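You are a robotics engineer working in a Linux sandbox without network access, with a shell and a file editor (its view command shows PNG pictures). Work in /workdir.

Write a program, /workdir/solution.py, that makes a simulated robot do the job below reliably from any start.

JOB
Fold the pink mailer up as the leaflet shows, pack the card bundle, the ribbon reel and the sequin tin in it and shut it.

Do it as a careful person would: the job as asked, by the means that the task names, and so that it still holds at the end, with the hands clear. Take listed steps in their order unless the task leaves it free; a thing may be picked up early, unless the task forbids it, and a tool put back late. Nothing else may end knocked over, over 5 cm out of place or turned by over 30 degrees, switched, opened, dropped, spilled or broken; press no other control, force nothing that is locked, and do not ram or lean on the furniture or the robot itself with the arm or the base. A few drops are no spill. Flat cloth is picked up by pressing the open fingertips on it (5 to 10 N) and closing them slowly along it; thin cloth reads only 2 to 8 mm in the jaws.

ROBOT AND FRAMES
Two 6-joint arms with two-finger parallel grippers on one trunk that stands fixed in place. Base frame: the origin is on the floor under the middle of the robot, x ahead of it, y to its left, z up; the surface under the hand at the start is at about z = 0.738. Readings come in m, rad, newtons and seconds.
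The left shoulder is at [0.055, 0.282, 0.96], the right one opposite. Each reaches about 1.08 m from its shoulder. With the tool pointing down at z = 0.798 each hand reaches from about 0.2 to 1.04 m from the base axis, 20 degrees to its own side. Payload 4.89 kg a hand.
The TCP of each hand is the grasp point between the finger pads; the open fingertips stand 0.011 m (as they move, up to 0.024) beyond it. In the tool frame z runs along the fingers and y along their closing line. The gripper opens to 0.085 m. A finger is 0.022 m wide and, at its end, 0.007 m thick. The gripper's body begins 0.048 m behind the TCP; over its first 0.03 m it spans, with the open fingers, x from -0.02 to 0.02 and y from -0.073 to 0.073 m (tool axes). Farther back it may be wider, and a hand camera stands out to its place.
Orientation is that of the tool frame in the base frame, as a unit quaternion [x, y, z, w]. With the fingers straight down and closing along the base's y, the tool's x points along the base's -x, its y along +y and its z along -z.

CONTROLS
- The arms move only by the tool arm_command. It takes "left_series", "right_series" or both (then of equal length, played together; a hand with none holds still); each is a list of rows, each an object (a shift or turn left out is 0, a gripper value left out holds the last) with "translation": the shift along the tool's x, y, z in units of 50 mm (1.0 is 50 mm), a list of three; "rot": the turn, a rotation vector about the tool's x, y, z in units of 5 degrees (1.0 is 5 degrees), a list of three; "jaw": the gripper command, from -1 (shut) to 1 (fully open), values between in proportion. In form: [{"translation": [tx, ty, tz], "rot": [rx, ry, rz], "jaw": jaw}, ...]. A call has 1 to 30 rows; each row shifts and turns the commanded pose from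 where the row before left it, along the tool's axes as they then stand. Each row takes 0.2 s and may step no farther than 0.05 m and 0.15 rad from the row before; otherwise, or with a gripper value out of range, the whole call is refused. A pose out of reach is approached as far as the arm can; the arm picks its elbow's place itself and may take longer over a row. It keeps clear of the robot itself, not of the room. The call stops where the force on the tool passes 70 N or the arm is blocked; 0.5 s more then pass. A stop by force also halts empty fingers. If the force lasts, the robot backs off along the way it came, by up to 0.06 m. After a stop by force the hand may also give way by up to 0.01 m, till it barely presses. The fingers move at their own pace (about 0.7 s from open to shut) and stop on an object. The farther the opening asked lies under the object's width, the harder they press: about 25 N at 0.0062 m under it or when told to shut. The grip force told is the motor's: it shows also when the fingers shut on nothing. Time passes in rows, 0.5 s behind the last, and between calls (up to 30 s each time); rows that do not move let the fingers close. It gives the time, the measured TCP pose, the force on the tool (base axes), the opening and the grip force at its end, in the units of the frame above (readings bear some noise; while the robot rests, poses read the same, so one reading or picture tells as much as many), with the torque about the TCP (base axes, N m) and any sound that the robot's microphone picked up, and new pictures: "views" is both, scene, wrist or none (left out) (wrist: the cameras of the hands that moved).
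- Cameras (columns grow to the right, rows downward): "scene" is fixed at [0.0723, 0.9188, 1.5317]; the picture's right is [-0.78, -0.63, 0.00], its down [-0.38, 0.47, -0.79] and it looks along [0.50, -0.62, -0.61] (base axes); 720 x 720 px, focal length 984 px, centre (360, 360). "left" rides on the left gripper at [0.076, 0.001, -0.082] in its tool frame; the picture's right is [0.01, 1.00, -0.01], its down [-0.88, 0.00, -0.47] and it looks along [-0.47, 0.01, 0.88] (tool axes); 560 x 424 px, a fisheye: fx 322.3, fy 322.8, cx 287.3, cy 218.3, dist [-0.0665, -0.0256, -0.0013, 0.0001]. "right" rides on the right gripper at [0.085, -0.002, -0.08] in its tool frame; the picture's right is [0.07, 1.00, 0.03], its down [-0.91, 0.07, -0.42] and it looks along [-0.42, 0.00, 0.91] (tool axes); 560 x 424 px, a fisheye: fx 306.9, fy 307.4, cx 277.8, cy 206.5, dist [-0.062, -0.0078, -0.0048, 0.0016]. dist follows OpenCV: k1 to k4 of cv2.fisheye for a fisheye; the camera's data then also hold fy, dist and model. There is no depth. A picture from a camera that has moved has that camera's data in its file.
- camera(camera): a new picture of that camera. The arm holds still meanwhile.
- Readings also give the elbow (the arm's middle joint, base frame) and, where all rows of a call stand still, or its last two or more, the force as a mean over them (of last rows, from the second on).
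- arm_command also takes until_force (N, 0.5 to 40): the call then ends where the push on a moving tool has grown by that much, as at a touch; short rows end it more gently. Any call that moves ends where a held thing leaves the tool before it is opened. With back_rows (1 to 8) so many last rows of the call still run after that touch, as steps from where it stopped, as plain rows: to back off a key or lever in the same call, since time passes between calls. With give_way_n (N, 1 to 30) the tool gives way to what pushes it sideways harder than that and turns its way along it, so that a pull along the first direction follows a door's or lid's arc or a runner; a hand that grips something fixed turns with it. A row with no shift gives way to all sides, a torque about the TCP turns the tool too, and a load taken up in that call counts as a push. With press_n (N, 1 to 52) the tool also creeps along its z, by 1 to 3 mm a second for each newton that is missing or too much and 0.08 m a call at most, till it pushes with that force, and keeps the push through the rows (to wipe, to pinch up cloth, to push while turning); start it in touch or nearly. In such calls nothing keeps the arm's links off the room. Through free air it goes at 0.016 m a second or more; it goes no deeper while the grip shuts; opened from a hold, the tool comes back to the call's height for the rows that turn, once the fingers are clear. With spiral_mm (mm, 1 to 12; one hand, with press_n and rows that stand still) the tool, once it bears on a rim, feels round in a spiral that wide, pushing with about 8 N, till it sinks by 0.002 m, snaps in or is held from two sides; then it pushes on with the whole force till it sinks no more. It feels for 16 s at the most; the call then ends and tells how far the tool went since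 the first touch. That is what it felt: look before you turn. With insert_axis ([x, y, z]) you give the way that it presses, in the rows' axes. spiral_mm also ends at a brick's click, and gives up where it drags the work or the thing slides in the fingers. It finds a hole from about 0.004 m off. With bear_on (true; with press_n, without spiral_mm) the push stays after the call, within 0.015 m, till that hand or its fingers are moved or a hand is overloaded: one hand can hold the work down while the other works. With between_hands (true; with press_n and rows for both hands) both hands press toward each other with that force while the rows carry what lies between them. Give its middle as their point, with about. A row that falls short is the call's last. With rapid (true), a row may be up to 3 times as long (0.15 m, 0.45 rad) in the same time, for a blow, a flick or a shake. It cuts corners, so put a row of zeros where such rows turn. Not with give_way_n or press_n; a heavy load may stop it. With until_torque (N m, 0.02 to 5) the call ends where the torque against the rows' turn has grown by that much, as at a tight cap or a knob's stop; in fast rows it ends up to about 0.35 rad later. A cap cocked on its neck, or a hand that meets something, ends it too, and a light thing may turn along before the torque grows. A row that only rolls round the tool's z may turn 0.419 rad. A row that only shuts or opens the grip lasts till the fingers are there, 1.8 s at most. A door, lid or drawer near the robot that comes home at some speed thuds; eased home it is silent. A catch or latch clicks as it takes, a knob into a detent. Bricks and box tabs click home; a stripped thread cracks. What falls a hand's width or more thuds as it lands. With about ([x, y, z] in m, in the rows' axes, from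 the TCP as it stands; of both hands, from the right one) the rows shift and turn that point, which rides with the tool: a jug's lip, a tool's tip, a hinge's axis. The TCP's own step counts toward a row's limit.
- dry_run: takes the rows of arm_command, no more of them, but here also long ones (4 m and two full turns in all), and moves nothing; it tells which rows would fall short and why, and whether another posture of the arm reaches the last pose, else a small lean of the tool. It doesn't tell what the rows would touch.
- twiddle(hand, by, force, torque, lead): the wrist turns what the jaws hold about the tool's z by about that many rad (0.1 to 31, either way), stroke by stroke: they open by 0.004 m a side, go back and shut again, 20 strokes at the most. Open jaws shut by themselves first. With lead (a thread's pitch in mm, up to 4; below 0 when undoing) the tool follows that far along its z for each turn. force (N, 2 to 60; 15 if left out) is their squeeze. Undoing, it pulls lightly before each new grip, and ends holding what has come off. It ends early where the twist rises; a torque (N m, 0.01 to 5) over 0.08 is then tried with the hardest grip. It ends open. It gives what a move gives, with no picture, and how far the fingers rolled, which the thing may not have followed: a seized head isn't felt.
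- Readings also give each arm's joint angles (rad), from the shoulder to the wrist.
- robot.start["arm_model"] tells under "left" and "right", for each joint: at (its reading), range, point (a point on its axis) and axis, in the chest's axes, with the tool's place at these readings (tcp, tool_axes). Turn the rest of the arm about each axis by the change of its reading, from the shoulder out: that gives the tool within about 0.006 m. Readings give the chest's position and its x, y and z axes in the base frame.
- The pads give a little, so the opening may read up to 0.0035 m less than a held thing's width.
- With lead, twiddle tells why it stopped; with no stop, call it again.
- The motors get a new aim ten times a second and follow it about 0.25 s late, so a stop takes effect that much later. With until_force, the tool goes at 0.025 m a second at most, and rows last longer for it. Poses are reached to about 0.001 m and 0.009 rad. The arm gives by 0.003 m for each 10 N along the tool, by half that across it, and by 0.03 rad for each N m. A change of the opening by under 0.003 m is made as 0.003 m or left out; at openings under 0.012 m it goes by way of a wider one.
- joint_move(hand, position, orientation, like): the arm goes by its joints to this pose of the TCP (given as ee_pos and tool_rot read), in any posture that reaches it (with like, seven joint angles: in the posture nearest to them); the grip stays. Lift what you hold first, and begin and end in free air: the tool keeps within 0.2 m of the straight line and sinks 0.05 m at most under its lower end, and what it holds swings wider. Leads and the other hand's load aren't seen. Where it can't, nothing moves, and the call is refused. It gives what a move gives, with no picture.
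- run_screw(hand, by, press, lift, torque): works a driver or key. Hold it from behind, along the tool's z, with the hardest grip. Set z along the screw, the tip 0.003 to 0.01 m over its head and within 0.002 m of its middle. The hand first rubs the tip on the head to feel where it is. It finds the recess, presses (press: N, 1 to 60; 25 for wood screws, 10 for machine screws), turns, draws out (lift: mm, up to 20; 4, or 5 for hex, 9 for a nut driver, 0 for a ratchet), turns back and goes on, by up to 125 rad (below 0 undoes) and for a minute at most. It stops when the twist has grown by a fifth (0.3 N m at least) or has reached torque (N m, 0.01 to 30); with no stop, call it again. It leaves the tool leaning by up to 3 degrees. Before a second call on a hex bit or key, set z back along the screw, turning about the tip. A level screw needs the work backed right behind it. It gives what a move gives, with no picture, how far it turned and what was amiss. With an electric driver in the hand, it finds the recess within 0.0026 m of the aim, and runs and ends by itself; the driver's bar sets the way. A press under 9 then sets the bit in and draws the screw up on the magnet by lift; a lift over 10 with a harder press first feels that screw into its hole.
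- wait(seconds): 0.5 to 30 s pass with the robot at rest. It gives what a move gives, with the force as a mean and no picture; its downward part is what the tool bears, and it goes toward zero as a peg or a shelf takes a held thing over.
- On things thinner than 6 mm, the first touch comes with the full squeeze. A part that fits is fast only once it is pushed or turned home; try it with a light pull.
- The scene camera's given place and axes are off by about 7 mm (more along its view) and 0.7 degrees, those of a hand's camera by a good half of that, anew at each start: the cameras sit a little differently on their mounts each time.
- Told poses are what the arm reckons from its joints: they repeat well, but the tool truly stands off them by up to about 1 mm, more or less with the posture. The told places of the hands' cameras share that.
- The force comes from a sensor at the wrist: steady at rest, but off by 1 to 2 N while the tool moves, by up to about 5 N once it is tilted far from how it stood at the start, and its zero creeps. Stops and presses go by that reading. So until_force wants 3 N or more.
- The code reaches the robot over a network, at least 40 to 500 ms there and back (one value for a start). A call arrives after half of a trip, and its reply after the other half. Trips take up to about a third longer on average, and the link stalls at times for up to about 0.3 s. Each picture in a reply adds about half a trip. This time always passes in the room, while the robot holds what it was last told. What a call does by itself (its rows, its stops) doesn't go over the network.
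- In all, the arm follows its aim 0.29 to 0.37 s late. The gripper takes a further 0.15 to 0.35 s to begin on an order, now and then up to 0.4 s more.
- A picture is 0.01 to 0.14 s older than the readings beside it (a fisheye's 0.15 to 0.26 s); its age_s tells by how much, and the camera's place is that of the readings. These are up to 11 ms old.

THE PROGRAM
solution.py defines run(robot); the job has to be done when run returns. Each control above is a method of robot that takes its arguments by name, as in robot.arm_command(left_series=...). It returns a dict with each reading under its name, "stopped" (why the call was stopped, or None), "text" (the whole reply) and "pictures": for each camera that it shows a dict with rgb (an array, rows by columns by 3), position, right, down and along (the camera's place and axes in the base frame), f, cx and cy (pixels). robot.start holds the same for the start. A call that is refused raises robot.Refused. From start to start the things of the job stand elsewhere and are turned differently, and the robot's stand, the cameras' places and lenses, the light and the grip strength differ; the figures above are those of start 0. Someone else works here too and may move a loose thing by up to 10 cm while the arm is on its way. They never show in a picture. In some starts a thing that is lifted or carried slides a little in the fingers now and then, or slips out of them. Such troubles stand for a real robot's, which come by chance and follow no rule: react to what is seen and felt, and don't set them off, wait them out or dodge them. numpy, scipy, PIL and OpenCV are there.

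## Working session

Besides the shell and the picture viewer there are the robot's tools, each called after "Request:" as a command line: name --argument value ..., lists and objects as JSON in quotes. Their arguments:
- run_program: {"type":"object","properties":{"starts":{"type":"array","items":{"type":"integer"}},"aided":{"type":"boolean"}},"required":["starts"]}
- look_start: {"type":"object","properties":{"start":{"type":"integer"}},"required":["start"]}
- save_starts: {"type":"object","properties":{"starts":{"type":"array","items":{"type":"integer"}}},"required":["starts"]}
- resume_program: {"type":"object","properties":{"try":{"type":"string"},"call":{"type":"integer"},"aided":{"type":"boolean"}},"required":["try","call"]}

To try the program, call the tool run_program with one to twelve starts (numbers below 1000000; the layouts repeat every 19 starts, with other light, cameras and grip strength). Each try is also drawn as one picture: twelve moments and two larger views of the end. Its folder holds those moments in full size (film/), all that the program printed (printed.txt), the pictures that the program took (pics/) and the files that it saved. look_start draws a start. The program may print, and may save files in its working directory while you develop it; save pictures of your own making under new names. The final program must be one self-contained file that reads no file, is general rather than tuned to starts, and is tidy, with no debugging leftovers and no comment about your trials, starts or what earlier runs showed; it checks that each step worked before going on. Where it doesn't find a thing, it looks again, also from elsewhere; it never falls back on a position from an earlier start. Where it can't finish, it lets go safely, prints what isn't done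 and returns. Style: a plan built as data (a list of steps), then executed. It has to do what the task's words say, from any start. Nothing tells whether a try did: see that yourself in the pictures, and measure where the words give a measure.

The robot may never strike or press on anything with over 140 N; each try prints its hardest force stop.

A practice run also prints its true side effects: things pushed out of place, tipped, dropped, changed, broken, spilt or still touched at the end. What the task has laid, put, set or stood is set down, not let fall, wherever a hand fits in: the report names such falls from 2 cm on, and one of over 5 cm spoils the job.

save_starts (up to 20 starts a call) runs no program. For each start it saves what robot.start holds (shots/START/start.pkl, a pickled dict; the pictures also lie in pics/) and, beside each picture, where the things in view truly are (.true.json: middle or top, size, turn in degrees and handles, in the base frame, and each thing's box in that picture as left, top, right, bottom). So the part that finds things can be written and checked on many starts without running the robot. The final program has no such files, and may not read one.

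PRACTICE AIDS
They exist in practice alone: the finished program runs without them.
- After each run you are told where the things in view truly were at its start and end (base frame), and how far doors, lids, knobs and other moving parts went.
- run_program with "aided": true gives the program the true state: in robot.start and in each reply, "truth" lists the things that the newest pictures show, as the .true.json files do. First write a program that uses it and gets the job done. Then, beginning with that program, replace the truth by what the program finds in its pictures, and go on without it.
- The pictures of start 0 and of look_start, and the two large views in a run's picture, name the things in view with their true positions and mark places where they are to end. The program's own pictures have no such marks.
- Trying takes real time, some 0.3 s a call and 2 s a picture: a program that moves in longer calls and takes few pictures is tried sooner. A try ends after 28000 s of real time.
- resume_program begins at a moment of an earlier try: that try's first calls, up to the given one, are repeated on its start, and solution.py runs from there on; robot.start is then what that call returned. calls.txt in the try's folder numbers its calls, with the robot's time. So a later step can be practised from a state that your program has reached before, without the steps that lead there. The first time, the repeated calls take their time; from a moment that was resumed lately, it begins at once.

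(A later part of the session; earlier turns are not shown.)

```bash
cd /workdir && cat src/e_fold.py
```

```text
# --------------------------------------------------------- the tray's folds

OVERFOLD = 133      # a crease keeps only some of its fold, so walls are folded this far
SETTING_TIME = 6    # and held there for this many seconds


def prise_up(job, side, wall, holding, last, squeeze):
    """Lifts a wall by a cut edge to the angle last. holding(mailer, side, angle) is the hand's pose on the way.

    A flat wall follows by friction alone, so the finger first pushes on the edge with the force squeeze.
    """
    arms, mailer = job.arms, job.mailer
    panel, edge, normal = cut_edge(mailer, wall, side)
    outward, clear = mailer.axes @ normal, max(0, mailer.folded(panel, edge)[2] - 0.025)
    first = np.degrees(np.arcsin(clear / (abs(edge[0]) - mailer.width / 2)))
    path = [holding(mailer, side, angle) for angle in first + np.linspace(0, 1, 22) ** 2 * (last - first)]
    foot, offset = path[0].shifted(outward * 0.007), -outward * 0.006
    approach(job, {side: foot.shifted(UP * 0.006)}, 0.04)
    if not clear:
        foot = arms.aim[side] if arms.feel(side, -UP * 0.01, 3) else foot
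        arms.press(side, -outward, squeeze, [foot.shifted(-UP * 0.001)], 0.003, rest=10)
        offset = foot.at - path[0].at
    arms.move({side: [pose.shifted(offset) for pose in path[1:]]}, step=0.02)
    arms.resync(side)


def pushing(mailer, panel, point, angle, axes):
    """The pose in which shut fingertips, behind a point of a panel, hold it at this angle."""
    inward = mailer.placing(panel, {panel: angle})[0] @ UP
    corner = axes @ (np.tanh(4 * inward @ axes) * [PAD_HALF, PAD_THICK, 0])
    return mailer.pose(mailer.folded(panel, point, {panel: angle}) - corner, axes)


def lifting(mailer, wall, point, angle, lean):
    """The pose in which shut fingers that lean outward have their narrow face under a point of a wall."""
    out = mailer.hinge(wall)[2]
    axes = tool_axes(out, out, lean)
    return mailer.pose(mailer.folded(wall, point, {wall: angle}) + axes[:, 0] * PAD_HALF, axes)


def cut_edge(mailer, wall, side):
    """Where a long wall is lifted: a panel, a point on its edge, and that edge's normal."""
    if wall == FRONT:
        return FRONT, np.array([-mailer.width / 2 - mailer.height, side * (NOTCH + 0.009), 0]), -U
    tip, root = mailer.outline(("wing", side))[-2:] * (1, 1, 0)
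    return ("wing", side), root + 0.62 * (tip - root), unit(np.cross(tip - root, side * UP))


def wing_lift(mailer, side, angle):
    """The pose in which the outer one of two open fingers holds the back wall at this angle by the lid's wing.

    One corner of the fingertip takes the edge off the table. The hand rolls about that corner till
    the other one reaches well below the edge, and turns so that this one takes over.
    """
    _, edge, normal = cut_edge(mailer, BACK, side)
    slant, opening = abs(heading(normal)), 0.07
    roll, yaw = np.interp(angle, (0, 0.7, 4), (0, 2, 22)), np.interp(angle, (4, 8, 50, 85), (slant - 6, slant + 2, slant, 10))
    axes = turn(UP, side * yaw) @ turn(V, 4) @ tool_axes(-side * V, side * V, roll)
    touch = axes @ (-PAD_HALF, -side * opening / 2, -2 * PAD_HALF * np.tan(np.radians(roll)))
    return mailer.pose(mailer.folded(BACK, edge, {BACK: angle}) - touch, axes, opening)


def front_lift(mailer, side, angle):
    """The pose in which shut fingers hold the front wall at this angle. They change corners as in wing_lift."""
    edge = cut_edge(mailer, FRONT, side)[1]
    roll, yaw = np.interp(angle, (0, 1.5, 5.5), (0, 2, 16)), np.interp(angle, (4, 7.5), (6, -2))
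    lean, aside = np.interp(angle, (18, 50), (0, 20)), np.interp(angle, (45, 80), (0, 0.015))
    axes = turn(UP, side * yaw) @ turn(-V, lean) @ tool_axes(-U, side * V, roll)
    bite = np.interp(angle, (1, 5, 45, 80), (0, 0.0015, 0.0015, 0.22 * mailer.height))
    point = edge + (bite, side * aside, 0)
    return mailer.pose(mailer.folded(FRONT, point, {FRONT: angle}) + axes @ (PAD_HALF, side * PAD_THICK, 0), axes)


def wing_grip(mailer, side, angle):
    """The pose of a hand that has a flat wing in its jaws, with the back wall at this angle."""
    point = [mailer.lid_line + 0.53 * mailer.width, side * (mailer.wing_line + mailer.wing_depth - 0.041), BOARD / 2]
    axes = turn(-V, angle - 90) @ tool_axes(-side * V, side * V, 50)
    return mailer.pose(mailer.folded(BACK, point, {BACK: angle}), axes)


def share_back_wall(job):
    """The hand that raises the back wall, the pose in which the other one holds the floor, and the room to spare."""
    arms, mailer, choices = job.arms, job.mailer, []
    for side in HAND:
        poses = [wing_lift(mailer, side, angle) for angle in (0, 30, 60, 90)]
        spare = room(job, side, poses + [wing_grip(mailer, side, OVERFOLD + 4)])
        spot = np.array([-0.02, -side * 0.03, BOARD + 0.006])
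        home = mailer.axes.T @ arms.homeward(-side, mailer.world(spot))
        for way, lean in product((home, unit(home - side * V)), (20, 5)):
            hold = mailer.pose(spot, tool_axes(way, way, lean))
            gaps = [arms.gap({side: pose, -side: hold}) for pose in poses]
            gaps.append(arms.gap({side: standby(job, side), -side: hold.shifted(UP * 0.1)}))
            choices.append((side, hold, min(spare, arms.slack(-side, [hold]), min(gaps) - 0.01)))
    return max(choices, key=lambda choice: choice[2])


def raise_back_wall(job):
    arms, mailer = job.arms, job.mailer
    side, hold, _ = share_back_wall(job)
    approach(job, {-side: hold})
    arms.bear_down(-side, 36)
    prise_up(job, side, BACK, wing_lift, 85, 9.5)
    arms.move({side: [wing_grip(mailer, side, 90).shifted(mailer.axes @ U * -0.02).opened(0.05)]}, step=0.01)
    pinch(job, side, wing_grip(mailer, side, 90), "the lid's wing")
    mailer.folds[BACK] = 90
    arms.travel({-side: [arms.aim[-side].backed(0.05), standby(job, -side)]})
    arms.move({side: [wing_grip(mailer, side, angle) for angle in np.linspace(90, OVERFOLD + 4, 7)[1:]]})
    arms.wait(SETTING_TIME)
    arms.move({side: [wing_grip(mailer, side, angle) for angle in np.linspace(OVERFOLD, 78, 8)]})
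    arms.set_jaws(side, 0.06)


def raise_front_wall(job):
    arms, mailer, side = job.arms, job.mailer, -job.near
    spot = [mailer.width / 2 - 0.037, -side * 0.01, BOARD + 0.01]
    farthest = min(OVERFOLD - 2, 90 + np.degrees(np.arcsin(min(1, (mailer.width - 0.076) / mailer.height))))
    approach(job, {-side: mailer.pose(spot, tool_axes(-side * V, -side * V, 27))})
    arms.bear_down(-side, 41)
    prise_up(job, side, FRONT, front_lift, 70, 4 * mailer.length / mailer.height)
    over = [front_lift(mailer, side, angle) for angle in np.linspace(70, farthest, 7)]
    arms.move({side: over[1:]}, step=0.012)
    arms.wait(SETTING_TIME)
    arms.travel({side: over[::-2] + [over[0].shifted(mailer.axes @ U * -0.01)]}, step=0.03)


def ear_sweep(mailer, ear):
    """The poses in which a fingertip swings an ear in, well past square, keeping clear of the lid's wing."""
    kind, side = ear
    end, dodges = (1, (20, 20, 28)) if kind == "back ear" else (-1, (15, 5, -5))
    point = [end * (mailer.width / 2 + mailer.height - 0.033), side * (mailer.ear_line + mailer.ear_length - 0.014), 0]
    poses = []
    for angle in (-35, 0, 25, 50, 75, 100, 120, 140, 160):
        dodge, lean = (np.interp(angle, (0, 100, 150), values) for values in (dodges, (47, 47, 30)))
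        axes = turn(-end * V, dodge) @ tool_axes(toward(side * 120), side * V, lean)
        poses.append(pushing(mailer, ear, point, angle, axes))
    return poses


def before_ear(mailer, ear):
    """The pose from which a fingertip comes in behind an ear."""
    return ear_sweep(mailer, ear)[0].shifted(mailer.axes @ (0, ear[1] * 0.05, 0.025))


def bracing(mailer, side):
    """The pose of a hand just over the floor, with its linkage spread to keep the long walls from passing upright."""
    return mailer.pose([0, side * 0.03, BOARD + 0.009], tool_axes(side * V, side * V, 15), mailer.width + 0.008 - 2 * HEEL)


def fold_ears(job, side):
    arms, mailer = job.arms, job.mailer
    ears = [("back ear", side), ("front ear", side)]
    beside = mailer.pose([0, side * (mailer.length / 2 + 0.1), mailer.height], tool_axes(toward(side * 120), side * V, 40))
    approach(job, {-side: bracing(mailer, -side), side: beside})
    arms.bear_down(-side, 30)
    for ear in ears:
        if mailer.folds.get(ear, 0) < 80:
            sweep = ear_sweep(mailer, ear)
            arms.travel({side: [beside, before_ear(mailer, ear), sweep[0]]})
            arms.move({side: sweep[1:]}, step=0.015)
            arms.wait(SETTING_TIME / 2)
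            arms.move({side: sweep[-2:-6:-1]}, step=0.03)
            mailer.folds[ear] = 88
            arms.travel({side: [sweep[-5].backed(0.06)]})


def front_grip(mailer, side, angle):
    """The pose of a hand that has the front wall in its jaws at this angle."""
    spot = mailer.folded(FRONT, [-mailer.width / 2 - mailer.height + 0.032, side * 0.04, BOARD / 2], {FRONT: angle})
    return mailer.pose(spot, turn(V, angle - 90) @ tool_axes(side * V, side * V, 10))


def raise_side_wall(job, side):
    """The other hand tips the mailer by its front wall, so that a fingertip gets under the side panel."""
    arms, mailer = job.arms, job.mailer
    wall, out = ("outer", side), side * V

    def under(angle, inset):
        return lifting(mailer, wall, out * (mailer.side_end - inset), angle, 35)

    *grips, grip = (front_grip(mailer, -side, angle) for angle in np.linspace(mailer.folds[FRONT], 77, 4))
    approach(job, {-side: grips[0].opened(0.06), side: under(6.5, -0.02)})
    pinch(job, -side, grips[0], "the front wall")
    pivot, tilt = mailer.world(-out * mailer.roll_line), turn(mailer.axes @ U, side * 5.5)
    arms.move({-side: [*grips, grip, Pose(pivot + tilt @ (grip.at - pivot), tilt @ grip.axes)]}, step=0.006)
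    arms.move({side: [under(9, 0.012)]}, step=0.015)
    arms.move({side: [under(angle, 0.018) for angle in (20, 35, 50, 65, 80, 92, 102)],
               -side: [arms.aim[-side], grip]}, step=0.015)
    arms.wait(SETTING_TIME / 2)
    arms.move({side: [under(75, 0.018), under(48, 0.015), under(40, -0.03)]}, step=0.03)
    arms.set_jaws(-side, 0.03)


def square_walls(job, side):
    """Fingertips on like spots of the two ears of this side draw the long walls upright, and keep them so."""
    arms, mailer = job.arms, job.mailer
    spot = np.array([mailer.width / 2 + mailer.height - 0.012, side * (mailer.ear_line + 0.8 * mailer.ear_length), 0])
    front, back = mailer.folded(("front ear", side), spot * (-1, 1, 1))[0], mailer.folded(("back ear", side), spot)[0]
    middle, span = (front + back) / 2, min(OPEN, back - front - PAD_THICK)
    approach(job, {side: mailer.pose([middle, side * mailer.ear_line, mailer.height + 0.016], tool_axes(side * V), span)}, 0.07)
    arms.press(side, -UP, 10, [], 0.002, rest=6)
    for opening, share in zip(np.linspace(span, 0.028, 5)[1:], (0.6, 0.4, 0, 0)):
        arms.press(side, -UP, 10, [arms.aim[side].shifted(mailer.axes @ U * -middle * share).opened(opening)], 0.002, rest=4)
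    arms.press(side, -UP, 18, [], 0.002, rest=6)
    if mailer.local(arms.tip(side))[2] < mailer.height - 0.03 or arms.opening(side) > 0.045:
        raise Failed("the fingertips missed the ears")
    # The ears now stand on the floor, and the walls lean in too far for a rim to fit between them.
    arms.resync(side)
    level = arms.aim[side].at[2] + 0.04 * mailer.width
    for _ in range(3):
        arms.move({side: [arms.aim[side].shifted(UP * (level - arms.pose(side).at[2]))]}, step=0.002)


def rolling(mailer, side, angle, bend=0):
    """The pose in which the inner one of two open fingers has a side wall, bent so far already, rolled in to this angle."""
    folds = {("outer", side): min(angle - bend, 90), ("rim", side): np.clip(angle - 90, bend, 90),
             ("inner", side): max(angle - 180, 0)}
    reach = np.interp(angle, (190, 235), (0.04, min(mailer.height - 0.011, 0.058)))
    back_of_finger = PAD_THICK * (angle <= 180)
    touch = mailer.folded(("inner", side), side * (mailer.roll_line + RIM + reach + back_of_finger) * V, folds)
    opening = 0.058 if angle <= 180 else mailer.length / 2 + 0.008 - side * touch[1]
    axes = turn(-V, 8) @ tool_axes(-U, side * V, max(0, 90 - angle) / 2)
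    return mailer.pose(touch + side * axes[:, 1] * (back_of_finger + opening / 2) + UP * 0.0025, axes, opening)


def scooping(mailer, side, angle):
    """The pose in which the outer finger holds a side wall that is already creased at this angle, and the other is over it."""
    axes = turn(-V, 8) @ tool_axes(-U, side * V, np.interp(angle, (45, 90), (50, 35)))
    touch = mailer.folded(("outer", side), side * (mailer.roll_line - 0.015) * V, {("outer", side): angle})
    return mailer.pose(touch - side * axes[:, 1] * OPEN / 2, axes, OPEN)


def side_grip(mailer, side, depth):
    """The pose of a hand that has a double side wall this deep in its jaws."""
    return mailer.pose([0, side * mailer.ear_line, mailer.height - depth], tool_axes(-U, -U, 8))


def roll_path(mailer, side):
    """The way of a hand to behind a side wall, the wider the more that wall sags, and from there on over it."""
    bend = max(0, sum(mailer.folds.get((kind, side), 0) for kind in ("rim", "inner")))
    if bend > 65:
        first, *path = [scooping(mailer, side, angle) for angle in range(30, 91, 15)] + [rolling(mailer, side, 185)]
    else:
        first, *path = [rolling(mailer, side, angle, bend) for angle in (*np.arange(30 + bend, 165, 20), 170)]
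    beside = first.shifted(mailer.axes @ V * side * np.interp(mailer.folds["outer", side], (30, 54), (0.045, 0)))
    return [beside.backed(0.1).shifted(UP * 0.1), beside.backed(0.1), beside, first], path


def roll_side_wall(job, side):
    arms, mailer = job.arms, job.mailer
    other_done = mailer.rolled(-side)
    if mailer.rolled(side):
        return
    if other_done:
        approach(job, {-side: side_grip(mailer, -side, 0.03).opened(0.03)})
        arms.set_jaws(-side, 0)
    else:
        square_walls(job, -side)
    mailer.folds.update({FRONT: 88, BACK: 88})
    (entry, path), clicks = roll_path(mailer, side), arms.clicks
    arms.travel({side: entry})
    arms.move({side: path}, step=0.01)
    mailer.folds.update({("outer", side): 52, ("rim", side): 35, ("inner", side): 70})
    if arms.move({side: [rolling(mailer, side, angle) for angle in range(185, 246, 15)]}, step=0.005, until_force=20):
        arms.travel({side: (entry + path)[::-1]}, step=0.02)
        raise Failed("the side wall's rim is blocked")
    deep = side_grip(mailer, side, min(mailer.height - 0.012, 0.057))
    for _ in range(3):
        arms.move({side: [deep]}, step=0.002, rest=4)
        if arms.opening(side) < 2 * BOARD:
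            raise Failed("the side wall is not in the jaws")
        arms.feel(side, -UP * 0.016, 26)
        if arms.clicks - clicks >= 2:
            break
        arms.move({side: [deep.opened(0.025)]}, step=0.004)
    over = side_grip(mailer, side, -0.012)
    arms.set_jaws(side, 0.03)
    arms.travel({side: [over.opened(0.03), over.shifted(mailer.axes @ V * -side * 0.002)]}, rest=3)
    arms.feel(side, -UP * 0.02, 8)
    arms.press(side, -UP, 42, [], 0.002, rest=8)
    arms.travel({side: [over.backed(0.02)]})
    if other_done:
        arms.set_jaws(-side, 0.03)
    if arms.clicks == clicks:
        raise Failed("the side wall's tabs did not click home")
    mailer.folds.update({FRONT: 90, BACK: 89, **{(kind, side): 90 for kind in ("front ear", "back ear", "rim", "inner")}})
```

```bash
cd /workdir && cat src/a_core.py
```

```text
"""Folds a roll-end mailer from its flat blank, packs three gifts in it and shuts it."""
import re
from contextlib import suppress
from dataclasses import dataclass, field, replace
from itertools import product
from typing import Callable, NamedTuple, Optional

import cv2
import numpy as np
from scipy import ndimage, signal
from scipy.optimize import least_squares
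from scipy.spatial.distance import cdist
from scipy.spatial.transform import Rotation

# Lengths are in metres, forces in newtons and angles in degrees.
# The mailer's frame lies on the table under the middle of its floor: U points
# from the front wall to the back wall and V to the left. A side is +1 (left) or -1.
U, V, UP = np.eye(3)
LEFT, RIGHT = 1, -1
HAND = {LEFT: "left", RIGHT: "right"}

OPEN = 0.085            # widest opening of the jaws
PAD_HALF = 0.011        # half the width of a finger
PAD_THICK = 0.007       # thickness of a fingertip
HEEL = 0.032            # how far a finger's linkage stands out behind its pad
CAMERA = (0.08, 0, -0.08)    # about where a hand's camera sits in its tool frame
TRUNK = 0.25            # the robot's trunk and shoulders end within this distance ahead
TABLE = 0.738           # about how high the table is
TRAY = 0.006            # thickness of the gifts' tray
BOARD = 0.0025          # thickness of the card
NOTCH = 0.011           # radius of the thumb notch in the front wall
RIM = 0.0066            # width of the strip on top of a double side wall


class Failed(Exception):
    """A step did not come out as it should."""


# ---------------------------------------------------------------- geometry

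def unit(vector):
    vector = np.asarray(vector, float)
    return vector / np.linalg.norm(vector)


def turn(axis, degrees):
    return Rotation.from_rotvec(unit(axis) * np.radians(degrees)).as_matrix()


def heading(vector):
    return float(np.degrees(np.arctan2(vector[1], vector[0])))


def toward(degrees):
    return turn(UP, degrees) @ U


def wrapped(degrees, period=360.0):
    return (degrees + period / 2) % period - period / 2


def tool_axes(camera_side, lean_to=U, lean=0.0):
    """Fingers down, the camera on the given side, and the wrist leant over toward lean_to."""
    x = unit(camera_side)
    upright = np.column_stack([x, np.cross(-UP, x), -UP])
    return turn(np.cross(UP, lean_to), lean) @ upright


def tilt_and_heading(axes):
    """The rotation vector that leans upright fingers to these axes, and the heading of the camera before that."""
    tilt = Rotation.align_vectors([axes[:, 2]], [-UP])[0]
    return tilt.as_rotvec(), heading(tilt.inv().apply(axes[:, 0]))


def tip_length(opening):
    """How far the fingertips stand beyond the TCP at this opening."""
    return np.sqrt(0.0575 ** 2 - (opening / 2 - 0.0056) ** 2) - 0.0331


class Pose(NamedTuple):
    """A place and axes of the TCP in the base frame, and the opening asked (None keeps it)."""
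    at: np.ndarray
    axes: np.ndarray
    opening: Optional[float] = None

    def shifted(self, by):
        return self._replace(at=self.at + by)

    def backed(self, distance):
        return self.shifted(-distance * self.axes[:, 2])

    def opened(self, opening):
        return self._replace(opening=opening)


def tip_pose(point, axes, opening=0.0):
    """The pose that has the middle between the fingertips at this point."""
    return Pose(np.asarray(point, float) - axes[:, 2] * tip_length(opening), axes, opening)


# -------------------------------------------------------------------- arms

class Arms:
    """Plays paths of poses as rows of arm_command, and keeps track of the commanded poses."""

    WRIST, LINK, OFFSET = 0.242, 0.100, 0.133    # TCP to wrist, wrist link, sideways offset
    BONE = 0.41                                  # length of the upper arm and of the forearm
    FOLDED, STRETCHED = 0.19, 0.805              # usable distances from shoulder to forearm's end
    CORE = 0.025                                 # an obstacle this near to the middle of a link is surely hit
    GIVE = 0.0004                                # how far the fingertips give sideways for each newton

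    def __init__(self, robot):
        self.robot = robot
        self.reply = robot.start
        self.clicks = 0
        self.obstacles = np.zeros((0, 3))    # points on the tall things that stand near the work
        self.aim = {side: self.pose(side) for side in HAND}
        chest = np.array(robot.start["chest position"])
        self.base = {side: chest + robot.start["arm_model"][name]["point"][0] for side, name in HAND.items()}

    def pose(self, side):
        name = HAND[side]
        return Pose(np.array(self.reply[name + "_ee_pos"]),
                    Rotation.from_quat(self.reply[name + "_tool_rot"]).as_matrix())

    def force(self, side):
        return np.array(self.reply[HAND[side] + "_ft_force"])

    def opening(self, side):
        return self.reply[HAND[side] + "_opening"]

    def gripping(self, side):
        return self.opening(side) > 0.0005 and self.reply[HAND[side] + "_finger_force"] > 5

    def tip(self, side):
        pose = self.pose(side)
        return pose.at + pose.axes[:, 2] * tip_length(self.opening(side))

    def homeward(self, side, point):
        """The level direction from a point to this arm's base."""
        return unit((self.base[side] - point) * [1, 1, 0])

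    def posture(self, side, pose):
        """Where the wrist's middle and the forearm's end are with the hand at this pose, and how far it is rolled."""
        wrist = pose.at - self.WRIST * pose.axes[:, 2]
        out = wrist - self.base[side]
        swing = np.degrees(np.arcsin(min(1.0, self.OFFSET / np.hypot(*out[:2]))))
        across = toward(heading(out) + side * swing + 90)
        link = -unit(np.cross(pose.axes[:, 2], across))
        return wrist, wrist + side * self.OFFSET * across + self.LINK * link, heading(link @ pose.axes)

    def slack(self, side, poses):
        """How much reach is to spare at the worst of these poses; below 0 it is out of reach."""
        spare = []
        for pose in poses:
            wrist, forearm, roll = self.posture(side, pose)
            span = np.linalg.norm(forearm - self.base[side])
            spare += [self.STRETCHED - span, span - self.FOLDED, (170 - abs(roll)) * 0.003,
                      np.hypot(*(wrist - self.base[side])[:2]) - self.FOLDED]
        return min(spare)

    def easiest(self, side, choices):
        """The first of these lists of poses that is well within reach and clear, or else the one that comes nearest."""
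        return max(choices, key=lambda poses: min(self.slack(side, poses), 0.02) + min(self.clearance(side, poses), 0.02) / 2)

    def within_reach(self, side, pose):
        """A pose in free air, shifted toward the arm's base or away from it as far as it takes to reach it."""
        home = self.homeward(side, pose.at)
        shifted = (pose.shifted(home * nearer) for nearer in sorted(np.arange(-0.06, 0.15, 0.005), key=abs))
        return next((each for each in shifted if self.slack(side, [each]) >= 0), pose)

    def links(self, side, pose):
        """Points along the middle of the wrist and the forearm."""
        wrist, forearm, _ = self.posture(side, pose)
        half = (forearm - self.base[side]) / 2
        rise = unit(np.cross(np.cross(half, UP), half)) * np.sqrt(max(0.0, self.BONE ** 2 - half @ half))
        return np.vstack([np.linspace(wrist, forearm, 4), np.linspace(forearm, forearm - half + rise, 7)])

    def bulk(self, side, pose):
        """The middles and radii of balls that cover the hand and the forearm."""
        arm, finger = self.links(side, pose), (pose.opening or 0.0) / 2
        hand = np.array([(0, 0, -0.1, 0.043), (0, 0, -0.16, 0.043), (*CAMERA, 0.03), (-0.045, 0, -0.12, 0.02)] + [
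            (0, way * y, z, radius) for way in (-1, 1)
            for y, z, radius in ((finger + 0.003, 0.008, 0.012), (finger + 0.016, -0.035, 0.02), (0.047, -0.07, 0.02))])
        return np.vstack([pose.at + hand[:, :3] @ pose.axes.T, arm]), np.append(hand[:, 3], np.full(len(arm), 0.055))

    def swept(self, side, poses):
        """As bulk, for all of these poses."""
        return map(np.concatenate, zip(*(self.bulk(side, pose) for pose in poses)))

    def clearance(self, side, poses):
        """How far an arm stays from the obstacles at these poses."""
        balls, radii = self.swept(side, poses)
        return (cdist(self.obstacles, balls) - radii).min(initial=np.inf)

    def gap(self, poses):
        """How far apart the two arms are at {side: pose}."""
        (left, left_radii), (right, right_radii) = (self.bulk(side, poses[side]) for side in HAND)
        return (np.linalg.norm(left[:, None] - right, axis=2) - left_radii[:, None] - right_radii).min()

    def resync(self, *sides):
        for side in sides:
            self.aim[side] = self.pose(side)

    def _leg(self, side, start, goal):
        """The place, tilt and heading at the start, and their change, with the wrist rolling the way that it can."""
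        first, last = (np.hstack([pose.at, *tilt_and_heading(pose.axes)]) for pose in (start, goal))
        change, roll = last - first, self.posture(side, goal)[2] - self.posture(side, start)[2]
        change[6] = roll + wrapped(change[6] - roll)
        return first, change

    def steps(self, paths, step):
        """Cuts paths into one pose a row. The hands reach the poses of the same number together."""
        steps = {side: [self.aim[side]] for side in paths}
        for index in range(max(map(len, paths.values()))):
            goals = {side: path[min(index, len(path) - 1)] for side, path in paths.items()}
            legs = {side: self._leg(side, steps[side][-1], goal) for side, goal in goals.items()}
            count = 1 + int(max(max(np.linalg.norm(change[:3]) / step,
                                    (np.linalg.norm(change[3:6]) + np.radians(abs(change[6]))) / 0.148)
                                for _, change in legs.values()))
            for side, (first, change) in legs.items():
                for state in np.linspace(first, first + change, count + 1)[1:]:
                    axes = Rotation.from_rotvec(state[3:6]).as_matrix() @ tool_axes(toward(state[6]))
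                    steps[side].append(Pose(state[:3], axes, goals[side].opening))
        return {side: poses[1:] for side, poses in steps.items()}

    def _row(self, side, goal):
        at, axes, _ = self.aim[side]
        row = {"translation": (axes.T @ (goal.at - at) / 0.05).tolist(),
               "rot": (Rotation.from_matrix(axes.T @ goal.axes).as_rotvec(degrees=True) / 5).tolist()}
        if goal.opening is not None:
            row["jaw"] = float(np.clip(2 * goal.opening / OPEN - 1, -1, 1))
        self.aim[side] = goal.opened(None)
        return row

    def _take(self, reply):
        self.reply = reply
        self.clicks += reply["text"].count("click")

    def move(self, paths, step=0.045, rest=0, views=None, carrying=False, **options):
        """Moves the hands along {side: poses}, by at most step a row, and then rests for some rows.

        Gives True if until_force ended the move.
        """
        steps = {side: poses + (poses or [self.aim[side]])[-1:] * rest
                 for side, poses in self.steps(paths, step).items()}
        links = np.vstack([self.links(side, pose) for side, poses in steps.items() for pose in poses])
        if (cdist(self.obstacles, links) < self.CORE).any():
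            raise Failed("something stands in the arm's way")
        total = max(map(len, steps.values()))
        for first in range(0, total, 30):
            series = {HAND[side] + "_series": [self._row(side, pose) for pose in poses[first:first + 30]]
                      for side, poses in steps.items()}
            if views and first + 30 >= total:
                series["views"] = views
            try:
                self._take(self.robot.arm_command(**series, **options))
            except self.robot.Refused as refusal:
                self.resync(*HAND)
                raise Failed(str(refusal)) from refusal
            stopped = self.reply["stopped"] or ("out of reach" in self.reply["text"] and "a pose was out of reach")
            if not stopped:
                continue
            self.resync(*HAND)
            if "until_force" in options and "as much as was asked" in stopped:
                return True
            if carrying or "left the tool" not in stopped:
                raise Failed(stopped)
            # Card that only lay against both fingers has come off them: go on.
            done = first + int(re.search(r"row (\d+)", stopped + " row 1").group(1)) - 1
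            remaining = {side: poses[min(done, total - 1):] for side, poses in steps.items()}
            return self.move(remaining, step * 1.01, 0, views, **options)
        return False

    def travel(self, paths, **options):
        """As move, for one that ends in free air, where the readings tell the commanded poses anew."""
        touched = self.move(paths, **options)
        self.resync(*paths)
        return touched

    def feel(self, side, shift, force, step=0.002):
        """Moves a hand straight until it touches; gives whether it did."""
        return self.move({side: [self.aim[side].shifted(shift)]}, step=step, until_force=force)

    def press(self, side, way, force, path, step, **options):
        """Plays a path while the hand keeps up a push in the given direction."""
        self.move({side: path}, step=step, press_n=force, insert_axis=(self.aim[side].axes.T @ way).tolist(), **options)

    def bear_down(self, side, force):
        """Presses a hand straight down from just over the work, and leaves it pressing."""
        idle, path = self.force(side), []
        for _ in range(4):
            self.press(side, -UP, force, path, 0.002, rest=4, bear_on=True)
            self.resync(side)
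            felt = self.force(side) - idle
            if felt[2] > 0.7 * force and np.hypot(*felt[:2]) < 0.1 * force:
                return
            path = [self.aim[side].shifted(felt * [1, 1, 0] * self.GIVE)]
        if felt[2] < 0.7 * force:
            raise Failed("the holding hand found nothing to press on")

    def set_jaws(self, side, opening):
        self.move({side: [self.aim[side].opened(opening)]})

    def wait(self, seconds):
        self._take(self.robot.wait(seconds=seconds))
```

```bash
cd /workdir && grep -n -i -B12 -A12 "70 N\|passes" runs/079_start206/log.txt | cut -c1-230 | head -90
```

```text
50-  seen 495
51-41 withdraw:7 l o85.1; r o84.9; |box(-1,-0,1) y0 t0
52-  seen 488
53-== raise_front_wall t=177 call=41 B=67 |box(-1,-0,1) y0 t0 
54-42 approach:2 l; 
55-43 approach:6 l; 
56-44 raise_front_:5 l F(-9,-2,37) e(-0,0,-6); 
57-45 raise_front_:5 l F(-3,0,43) e(3,1,-0); 
58-46 approach:2 [l F(-3,0,43)] r; 
59-47 approach:6 r; 
60-48 prise_up:13 r F(1,-1,2) e(0,0,3);  touch
61-49 prise_up:14 r F(-12,-4,6) e(8,-0,1); 
62:50 prise_up:16 r e(-33,11,-46); |box(1,-1,1) y1 t0 stops so far: 1, the hardest at 70 N stopped in row 9 (left hand): the force on the tool passed its limit at 70 N (the readings are from after the stop); the commanded
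63:TROUBLE Failed('stopped in row 9 (left hand): the force on the tool passed its limit at 70 N (the readings are from after the stop); the commanded pose is now the measured one') B=67 |box(1,-1,1) y1 t0 
64-51 snap:1  taken
65-52 snap:1  taken
66-53 snap:1  taken
67:54 let_go:10 l; r;  stops so far: 1, the hardest at 70 N
68:55 withdraw:7 l o85.1; r o85.1;  stops so far: 1, the hardest at 70 N
69-  seen 492 front wall=-0/1
70:FAILED raise_front_wall() call=55 stopped in row 9 (left hand): the force on the tool passed its limit at 70 N (the readings are from 
71-== raise_front_wall t=212 call=55 B=67 |box(-1,-1,1) y0 t0 
72:56 approach:2 l;  stops so far: 1, the hardest at 70 N
73:57 approach:6 l;  stops so far: 1, the hardest at 70 N
74:58 raise_front_:5 l F(-10,-2,37) e(0,0,-5);  stops so far: 1, the hardest at 70 N
75:59 raise_front_:5 l F(-1,-2,40) e(3,0,0);  stops so far: 1, the hardest at 70 N
76:60 approach:2 [l F(-1,-1,40)] r;  stops so far: 1, the hardest at 70 N
77:61 approach:6 r;  stops so far: 1, the hardest at 70 N
78:62 prise_up:13 r F(0,-1,2) e(-0,-0,3);  stops so far: 1, the hardest at 70 N touch
79:63 prise_up:14 r F(-10,-2,5) e(7,0,1);  stops so far: 1, the hardest at 70 N
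80:64 prise_up:16 r F(-2,2,0) e(9,1,-0); F=72 stops so far: 1, the hardest at 70 N
81:65 raise_front_:8 [l F(6,-0,40)] r F(-14,-1,6) e(-3,-1,3); F=122 stops so far: 1, the hardest at 70 N
82:66 raise_front_:9 l F(6,-0,40); r F(-13,-1,6) e(-3,-1,3); |box(2,-1,1) y1 t0 stops so far: 1, the hardest at 70 N
83:67 raise_front_:10 r;  stops so far: 1, the hardest at 70 N
84:68 withdraw:7 l e(1,-2,-15) o84.9; r o85.1; F=71 |box(0,2,1) y1 t0 stops so far: 1, the hardest at 70 N
85-  seen 330 front wall=73/71
86-== fold_ears 1 t=258 call=68 F=71 B=67 |box(-0,-1,1) y0 t0 
87:69 approach:2 l; r o61.2;  stops so far: 1, the hardest at 70 N
88:70 approach:6 l; r o61.2;  stops so far: 1, the hardest at 70 N
89:71 fold_ears:5 r F(-3,-2,26) e(1,0,-8) o63.9;  stops so far: 1, the hardest at 70 N
90:72 fold_ears:5 r F(-2,-0,30) o63.9;  stops so far: 1, the hardest at 70 N
91:73 fold_ears:9 l; [r F(-2,-0,30)]  stops so far: 1, the hardest at 70 N
92:74 fold_ears:10 l; B=62 Lbe=154 stops so far: 1, the hardest at 70 N
93:75 fold_ears:11 l F(-2,-0,2); r F(-2,0,30) o63.9;  stops so far: 1, the hardest at 70 N
94:76 fold_ears:12 l F(-1,-1,2); Lbe=89 stops so far: 1, the hardest at 70 N
95:77 fold_ears:14 l e(-0,-2,-0);  stops so far: 1, the hardest at 70 N
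96:78 fold_ears:9 l;  stops so far: 1, the hardest at 70 N
97:79 fold_ears:10 l; F=62 Lfe=149 stops so far: 1, the hardest at 70 N
98:80 fold_ears:11 l; r F(-2,0,30) o63.9;  stops so far: 1, the hardest at 70 N
99:81 fold_ears:12 l; Lfe=86 stops so far: 1, the hardest at 70 N
100:82 fold_ears:14 l;  stops so far: 1, the hardest at 70 N
101:83 withdraw:7 l F(-1,-2,1) e(3,59,-144); r e(21,123,-207) o60.5;  stops so far: 1, the hardest at 70 N LEFT-TOOL
102:84 withdraw:7 l o85.1; r o85.1;  stops so far: 1, the hardest at 70 N
103-  seen 377 left back ear=88/89 left front ear=86/86
104-== fold_ears -1 t=306 call=84 F=61 B=62 Lfe=86 Lbe=89 |box(-1,-1,1) y0 t0 
105:85 approach:2 l o61.2; r F(2,-0,1);  stops so far: 1, the hardest at 70 N
106:86 approach:6 l o61.2; r F(3,-0,1);  stops so far: 1, the hardest at 70 N
107:87 fold_ears:5 l F(-5,-3,28) e(1,-0,-8) o63.7;  stops so far: 1, the hardest at 70 N
108:88 fold_ears:5 l F(-3,1,28) o63.7;  stops so far: 1, the hardest at 70 N
109:89 fold_ears:9 [l F(-3,2,30)] r F(3,-1,1);  stops so far: 1, the hardest at 70 N
110:90 fold_ears:10 r F(2,-1,1); B=60 Rbe=160 stops so far: 1, the hardest at 70 N
111:91 fold_ears:11 l F(-3,3,30) o63.9; r;  stops so far: 1, the hardest at 70 N
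112:92 fold_ears:12 r F(3,-1,1); Rbe=93 stops so far: 1, the hardest at 70 N
113:93 fold_ears:14 r F(3,-1,1) e(0,1,-2);  stops so far: 1, the hardest at 70 N
114:94 fold_ears:9 r F(3,-1,2);  stops so far: 1, the hardest at 70 N
115:95 fold_ears:10 r F(2,-1,1); Rfe=155 stops so far: 1, the hardest at 70 N
116:96 fold_ears:11 l F(-3,0,30) o63.9; r F(2,-1,1);  stops so far: 1, the hardest at 70 N
117:97 fold_ears:12 r F(2,-0,1); F=60 Rfe=89 stops so far: 1, the hardest at 70 N
118:98 fold_ears:14 r F(2,-1,1);  stops so far: 1, the hardest at 70 N
119:99 withdraw:7 l e(21,-124,-202) o60.5; r F(3,-0,1) e(-6,-59,-141);  stops so far: 1, the hardest at 70 N LEFT-TOOL
120:100 withdraw:7 l o85.1; r o85.1;  stops so far: 1, the hardest at 70 N
121-  seen 417 right back ear=94/93 right front ear=90/89
122-== raise_side_wall 1 t=353 call=100 F=59 B=59 Lfe=86 Lbe=89 Rfe=89 Rbe=93 |box(-1,-1,1) y0 t0 
123:101 approach:2 l; r o60.0;  stops so far: 1, the hardest at 70 N
124:102 approach:6 l; r o60.0;  stops so far: 1, the hardest at 70 N
125:103 pinch:2 r o2.8;  stops so far: 1, the hardest at 70 N
126:104 raise_side_w:12 r o2.8; F=73 Ro=5 |box(-0,-1,14) y0 t6 stops so far: 1, the hardest at 70 N
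127:105 raise_side_w:13 l;  stops so far: 1, the hardest at 70 N
128:106 raise_side_w:14 l; r F(1,-2,0) o2.8; F=76 Lfe=106 Lbe=97 Lo=94 Lt=10 Li=9 Ro=1 |box(0,-0,2) y0 t0 stops so far: 1, the hardest at 70 N
129:107 raise_side_w:16 l; r F(1,-2,0) o2.8;  stops so far: 1, the hardest at 70 N
130:108 raise_side_w:17 l; Lfe=86 Lbe=89 Lo=50 Lt=1 Li=1 stops so far: 1, the hardest at 70 N
131:109 raise_side_w:18 r o29.9; F=72 stops so far: 1, the hardest at 70 N
132:110 withdraw:7 l e(-2,1,-0) o84.9; r o85.1;  stops so far: 1, the hardest at 70 N
133-  seen 393 left outer wall=51/50
134-== raise_side_wall -1 t=384 call=110 F=72 B=60 Lfe=86 Lbe=89 Lo=50 Lt=1 Li=1 Rfe=89 Rbe=93 |box(-1,-1,1) y-0 t0 
135:111 approach:2 l o60.0; r;  stops so far: 1, the hardest at 70 N
136:112 approach:6 l o60.0; r;  stops so far: 1, the hardest at 70 N
137:113 pinch:2 l o2.8;  stops so far: 1, the hardest at 70 N
138:114 raise_side_w:12 l o2.8; B=57 |box(-0,0,14) y-0 t6 stops so far: 1, the hardest at 70 N
139:115 raise_side_w:13 r F(2,-1,1); B=61 stops so far: 1, the hardest at 70 N
```

```bash
cd /workdir && cat dev/hooks.py; ls dev; cat dev/extra.py 2>/dev/null; ls runs/079_start206 runs/079_start206/* | head -40
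```

```text
# ===== development hooks =====
import builtins, time as _time, pickle as _pickle, base64 as _b64, traceback as _tb, sys as _sys
def log(*a):
    with open('log.txt','a') as f: builtins.print(*a,file=f)
class Spy:
    def __init__(s,robot,n0):
        s.r=robot; s.start=robot.start; s.Refused=robot.Refused; s.n=n0; s.T={}; s.job=None; s.old={}; s.note(robot.start); s.verbose=True; s.step=''
    def note(s,r):
        new={t['name'].replace('pink mailer','').strip():t for t in r.get('truth',[])}
        s.T.update(new)
        if s.job and s.job.mailer:
            for w,sg in (('back',1),('front',-1)):
                ax=[s.job.mailer.axes.T@new[k]['axis'] for k in ('left '+w+' ear','right '+w+' ear') if k in new]
                if w+' wall' not in new and ax and w+' wall' in s.T:
                    a=sum(x*np.sign(x[2]+1e-9) for x in ax); s.T[w+' wall']=dict(s.T[w+' wall'],now=float(np.degrees(np.arctan2(a[2],sg*a[0])))%180 if a[2]>.05 else 0)
    def joints(s,every=False):
        ab={'front wall':'F','back wall':'B','lid':'lid','tuck flap':'tuck'}
        for sd in ('left','right'):
            for k,v in (('front ear','fe'),('back ear','be'),('outer wall','o'),('wall top','t'),('inner wall','i'),('lid wing','w')): ab[sd+' '+k]=sd[0].upper()+v
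        out=[]
        for k,v in ab.items():
            if k in s.T and (abs(s.T[k]['now']-s.old.get(k,0))>=1.5 or every and abs(s.T[k]['now'])>1): out.append(f"{v}={s.T[k]['now']:.0f}"); s.old[k]=s.T[k]['now']
        if '' in s.T and s.job and s.job.mailer:
            m=s.T['']; M=s.job.mailer; d=M.local(m['centre'])*1000; st=np.array([*d,wrapped(m['yaw']+90-M.yaw),m['tilt']])
            if every or np.abs(st-s.old.get('',0)).max()>1.3: out.append(f"|box({d[0]:.0f},{d[1]:.0f},{d[2]:.0f}) y{st[3]:.0f} t{m['tilt']}"); s.old['']=st
        return ' '.join(out)
    def __getattr__(s,name):
        f=getattr(s.r,name)
        def call(**k):
            r=f(**k); s.n+=1; s.note(r)
            if r.get('pictures'):
                with open('seen.txt','a') as g: builtins.print(_b64.b64encode(_pickle.dumps(dict(n=s.n,step=s.step,model=freeze(s.job.mailer),T=s.T,fresh=[t['name'] for t in r.get('truth',[])],open={h:r.get(h+'_opening') for h in HAND.values()}))).decode(),file=g)
            fr=_sys._getframe(1)
            while 'self' in fr.f_locals: fr=fr.f_back
            o=f"{s.n} {fr.f_code.co_name[:12]}:{fr.f_lineno-fr.f_code.co_firstlineno} "
            for sd,h in HAND.items():
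                if (h+'_series' in k or name=='wait') and s.job and s.job.mailer:
                    A=s.job.mailer.axes; F=A.T@r[h+'_ft_force']; e=A.T@(r[h+'_ee_pos']-s.job.arms.aim[sd].at)*1000
                    o+=f"{h[0]}"+(f" F({F[0]:.0f},{F[1]:.0f},{F[2]:.0f})" if np.abs(F).max()>1.8 else '')+(f" e({e[0]:.0f},{e[1]:.0f},{e[2]:.0f})" if np.abs(e).max()>1.5 else '')+(f" o{r[h+'_opening']*1000:.1f}" if r[h+'_opening']>0.0002 else '')+"; "
                elif s.job and s.job.mailer and name!='camera' and np.abs(r[h+'_ft_force']).max()>6:
                    A=s.job.mailer.axes; F=A.T@r[h+'_ft_force']; d=A.T@np.subtract(r[h+'_ee_pos'],s.job.arms.reply[h+'_ee_pos'])*1000
                    if np.abs(F-s.old.get(h,0)).max()>2.5 or np.abs(d).max()>1: o+=f"[{h[0]} F({F[0]:.0f},{F[1]:.0f},{F[2]:.0f})"+(f" d({d[0]:.0f},{d[1]:.0f},{d[2]:.0f})" if np.abs(d).max()>1 else '')+"] "; s.old[h]=F
            extra=[l for l in r['text'].split('\n') if l and not l.startswith(('time','left_','right_','chest','left joints','right joints')) and 'picture' not in l and 'camera' not in l]
            extra=['touch' if 'as much as was asked' in e else 'LEFT-TOOL' if 'left the tool' in e else e[:130] for e in extra]
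            if s.verbose or [e for e in extra if e!='touch']: log(o+s.joints(),*extra)
            return r
        return call
def snap(job,*cams):
    for c in cams or ('scene',): job.arms.robot.camera(camera=c)
NAMES={FRONT:'front wall',BACK:'back wall',LID:'lid',TUCK:'tuck flap',**{(k,sd):h+' '+n for sd,h in HAND.items() for k,n in (('front ear','front ear'),('back ear','back ear'),('outer','outer wall'),('rim','wall top'),('inner','inner wall'),('wing','lid wing'))}}
def watch(spy):
    G=globals(); _measure,_fit,_has_moved,_fit_gift,_let_go,_attempt=measure,fit_mailer,has_moved,fit_gift,let_go,attempt; last={}
    def w_fit(*a,**k):
        r=_fit(*a,**k); last['n']=r[1]
        if k.get('survey') and '' in spy.T: log('  survey',r[1],np.round(1000*np.subtract([r[0].length,r[0].width],spy.T['']['size'][:2]),1))
        return r
    def w_measure(m,views,worked=()):
        f=_measure(m,views,worked); T=spy.T
        log('  seen',last['n'],*([f"{NAMES[p]}={f.folds[p]:.0f}/{T.get(NAMES[p],{}).get('now',np.nan):.0f}" for p in f.folds if p in worked or NAMES[p] in T and abs(T[NAMES[p]]['now']-f.folds[p])>6 and f.springy(p)] if f else ['NONE']))
        return f
    def w_moved(m,views):
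        for k in GIFTS:
            p=spy.job.arms.pose(spy.job.gift_side)
            if k in spy.step: log('  inhand',np.round(1000*(spy.T[k]['centre']-p.at)@p.axes),spy.T[k].get('tilt'))
        f=settle(m,views); d=np.linalg.norm(f.origin-m.origin); q=overlap(m,views)/max(1,overlap(f,views))
        if q<.9: log(f'  moved? {d*1000:.0f}mm {q:.2f}')
        return _has_moved(m,views) if d>.008 else False
    def w_gift(g,*a):
        f=_fit_gift(g,*a); t=spy.T.get(g.name)
        log('  gift',g.name,f and t and np.round(1000*np.array([*(f.top-t['centre'])[:2],f.width-t['size'][1]]),1)); return f
    def w_let_go(job):
        log('TROUBLE',repr(_sys.exc_info()[1]),spy.joints(True),gift_log(job)); snap(job,'scene','left','right'); _let_go(job)
    def w_attempt(job,step):
        spy.step=step.act.__name__+str(step.args); log('==',step.act.__name__,*step.args,f"t={job.arms.reply['time']:.0f} call={spy.n}",spy.joints(True),gift_log(job))
        try: _attempt(job,step)
        except Failed as e: log('FAILED',spy.step,f'call={spy.n}',str(e)[:100]); raise
        finally: save_state(job)
    G.update(measure=w_measure,fit_mailer=w_fit,has_moved=w_moved,fit_gift=w_gift,let_go=w_let_go,attempt=w_attempt)
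def gift_log(job):
    T=job.arms.robot.T
    return ' '.join(f"{k[:4]}{np.round(job.mailer.local(T[k]['centre'])*1000).astype(int).tolist()}t{T[k].get('tilt')}" for k in (BUNDLE,REEL,TIN) if k in T and job.mailer and abs(job.mailer.local(T[k]['centre'])[1])<.15)
def P(a,b=None): return PLAN[a:b]
def dev_run(robot,steps,state=None,n0=0,verbose=True):
    spy=Spy(robot,n0); spy.verbose=verbose; job=Job(Arms(spy),{} if state else {k:Camera(p) for k,p in robot.start['pictures'].items()}); spy.job=job; t0=_time.time(); watch(spy)
    if state:
        d=_pickle.loads(_b64.b64decode(state)); job.arms.aim={k:Pose(*v) for k,v in d.pop('aim').items()}
        spy.T={**d.pop('T'),**spy.T}
        for k,v in d.items(): setattr(job,k,thaw(v))
    ok=False
    try: ok=all(carry_out(job,step if isinstance(step,Step) else Step('x',step[0],step[1:])) for step in steps)
    except Exception: log('FAILED CRASH',_tb.format_exc())
    log('== end','DONE' if ok else 'GAVE UP',f"t={job.arms.reply['time']:.0f} real={_time.time()-t0:.0f} call={spy.n}",spy.joints(True),gift_log(job))
    return job
def save_state(job):
    spy=job.arms.robot; d={k:freeze(v) for k,v in vars(job).items() if k!='arms'}; d['T']=spy.T
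    d['aim']={k:tuple(v) for k,v in job.arms.aim.items()}
    open(f'state_{spy.n}.txt','w').write(_b64.b64encode(_pickle.dumps(d)).decode())
def freeze(v):
    if isinstance(v,(Mailer,Gift,Camera)): return ('@',type(v).__name__,{k:freeze(x) for k,x in vars(v).items()})
    if isinstance(v,dict): return {k:freeze(x) for k,x in v.items()}
    if isinstance(v,list): return [freeze(x) for x in v]
    return v
def thaw(v):
    if isinstance(v,tuple) and len(v)==3 and isinstance(v[0],str) and v[0]=='@':
        o=object.__new__(globals()[v[1]]); vars(o).update({k:thaw(x) for k,x in v[2].items()}); return o
    if isinstance(v,dict): return {k:thaw(x) for k,x in v.items()}
    if isinstance(v,list): return [thaw(x) for x in v]
    return v
base0.py
base1.py
bend.py
body.py
build.py
c
cam.py
clutter.json
cov.py
e1.py
ed.py
geo.py
giftset.pkl
giftset.py
haz.py
hooks.py
k
l
lib.py
m
m.py
m163.pkl
made163
mock.py
mockpatch.py
p
peek.py
plot.py
probe_front.py
q
r
re163.py
re163b.py
s
sel.py
sel156.py
solution_run63.py
solution_run66.py
solution_run70.py
src_run62
src_run63
src_run66
src_run70
src_run79
st.py
t_gifts.py
t_locate.py
t_shape.py
t_survey.py
v
z
runs/079_start206/calls.txt
runs/079_start206/film.png
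runs/079_start206/log.txt
runs/079_start206/printed.txt
runs/079_start206/seen.txt
runs/079_start206/solution.py
runs/079_start206/state_100.txt
runs/079_start206/state_110.txt
runs/079_start206/state_120.txt
runs/079_start206/state_149.txt
runs/079_start206/state_16.txt
runs/079_start206/state_164.txt
runs/079_start206/state_165.txt
runs/079_start206/state_178.txt
runs/079_start206/state_191.txt
runs/079_start206/state_203.txt
runs/079_start206/state_211.txt
runs/079_start206/state_219.txt
runs/079_start206/state_232.txt
runs/079_start206/state_246.txt
runs/079_start206/state_33.txt
runs/079_start206/state_41.txt
runs/079_start206/state_55.txt
runs/079_start206/state_68.txt
runs/079_start206/state_84.txt
runs/079_start206/state_9.txt

runs/079_start206:
calls.txt
film
film.png
log.txt
pics
printed.txt
seen.txt
solution.py
state_100.txt
state_110.txt
state_120.txt
state_149.txt
```

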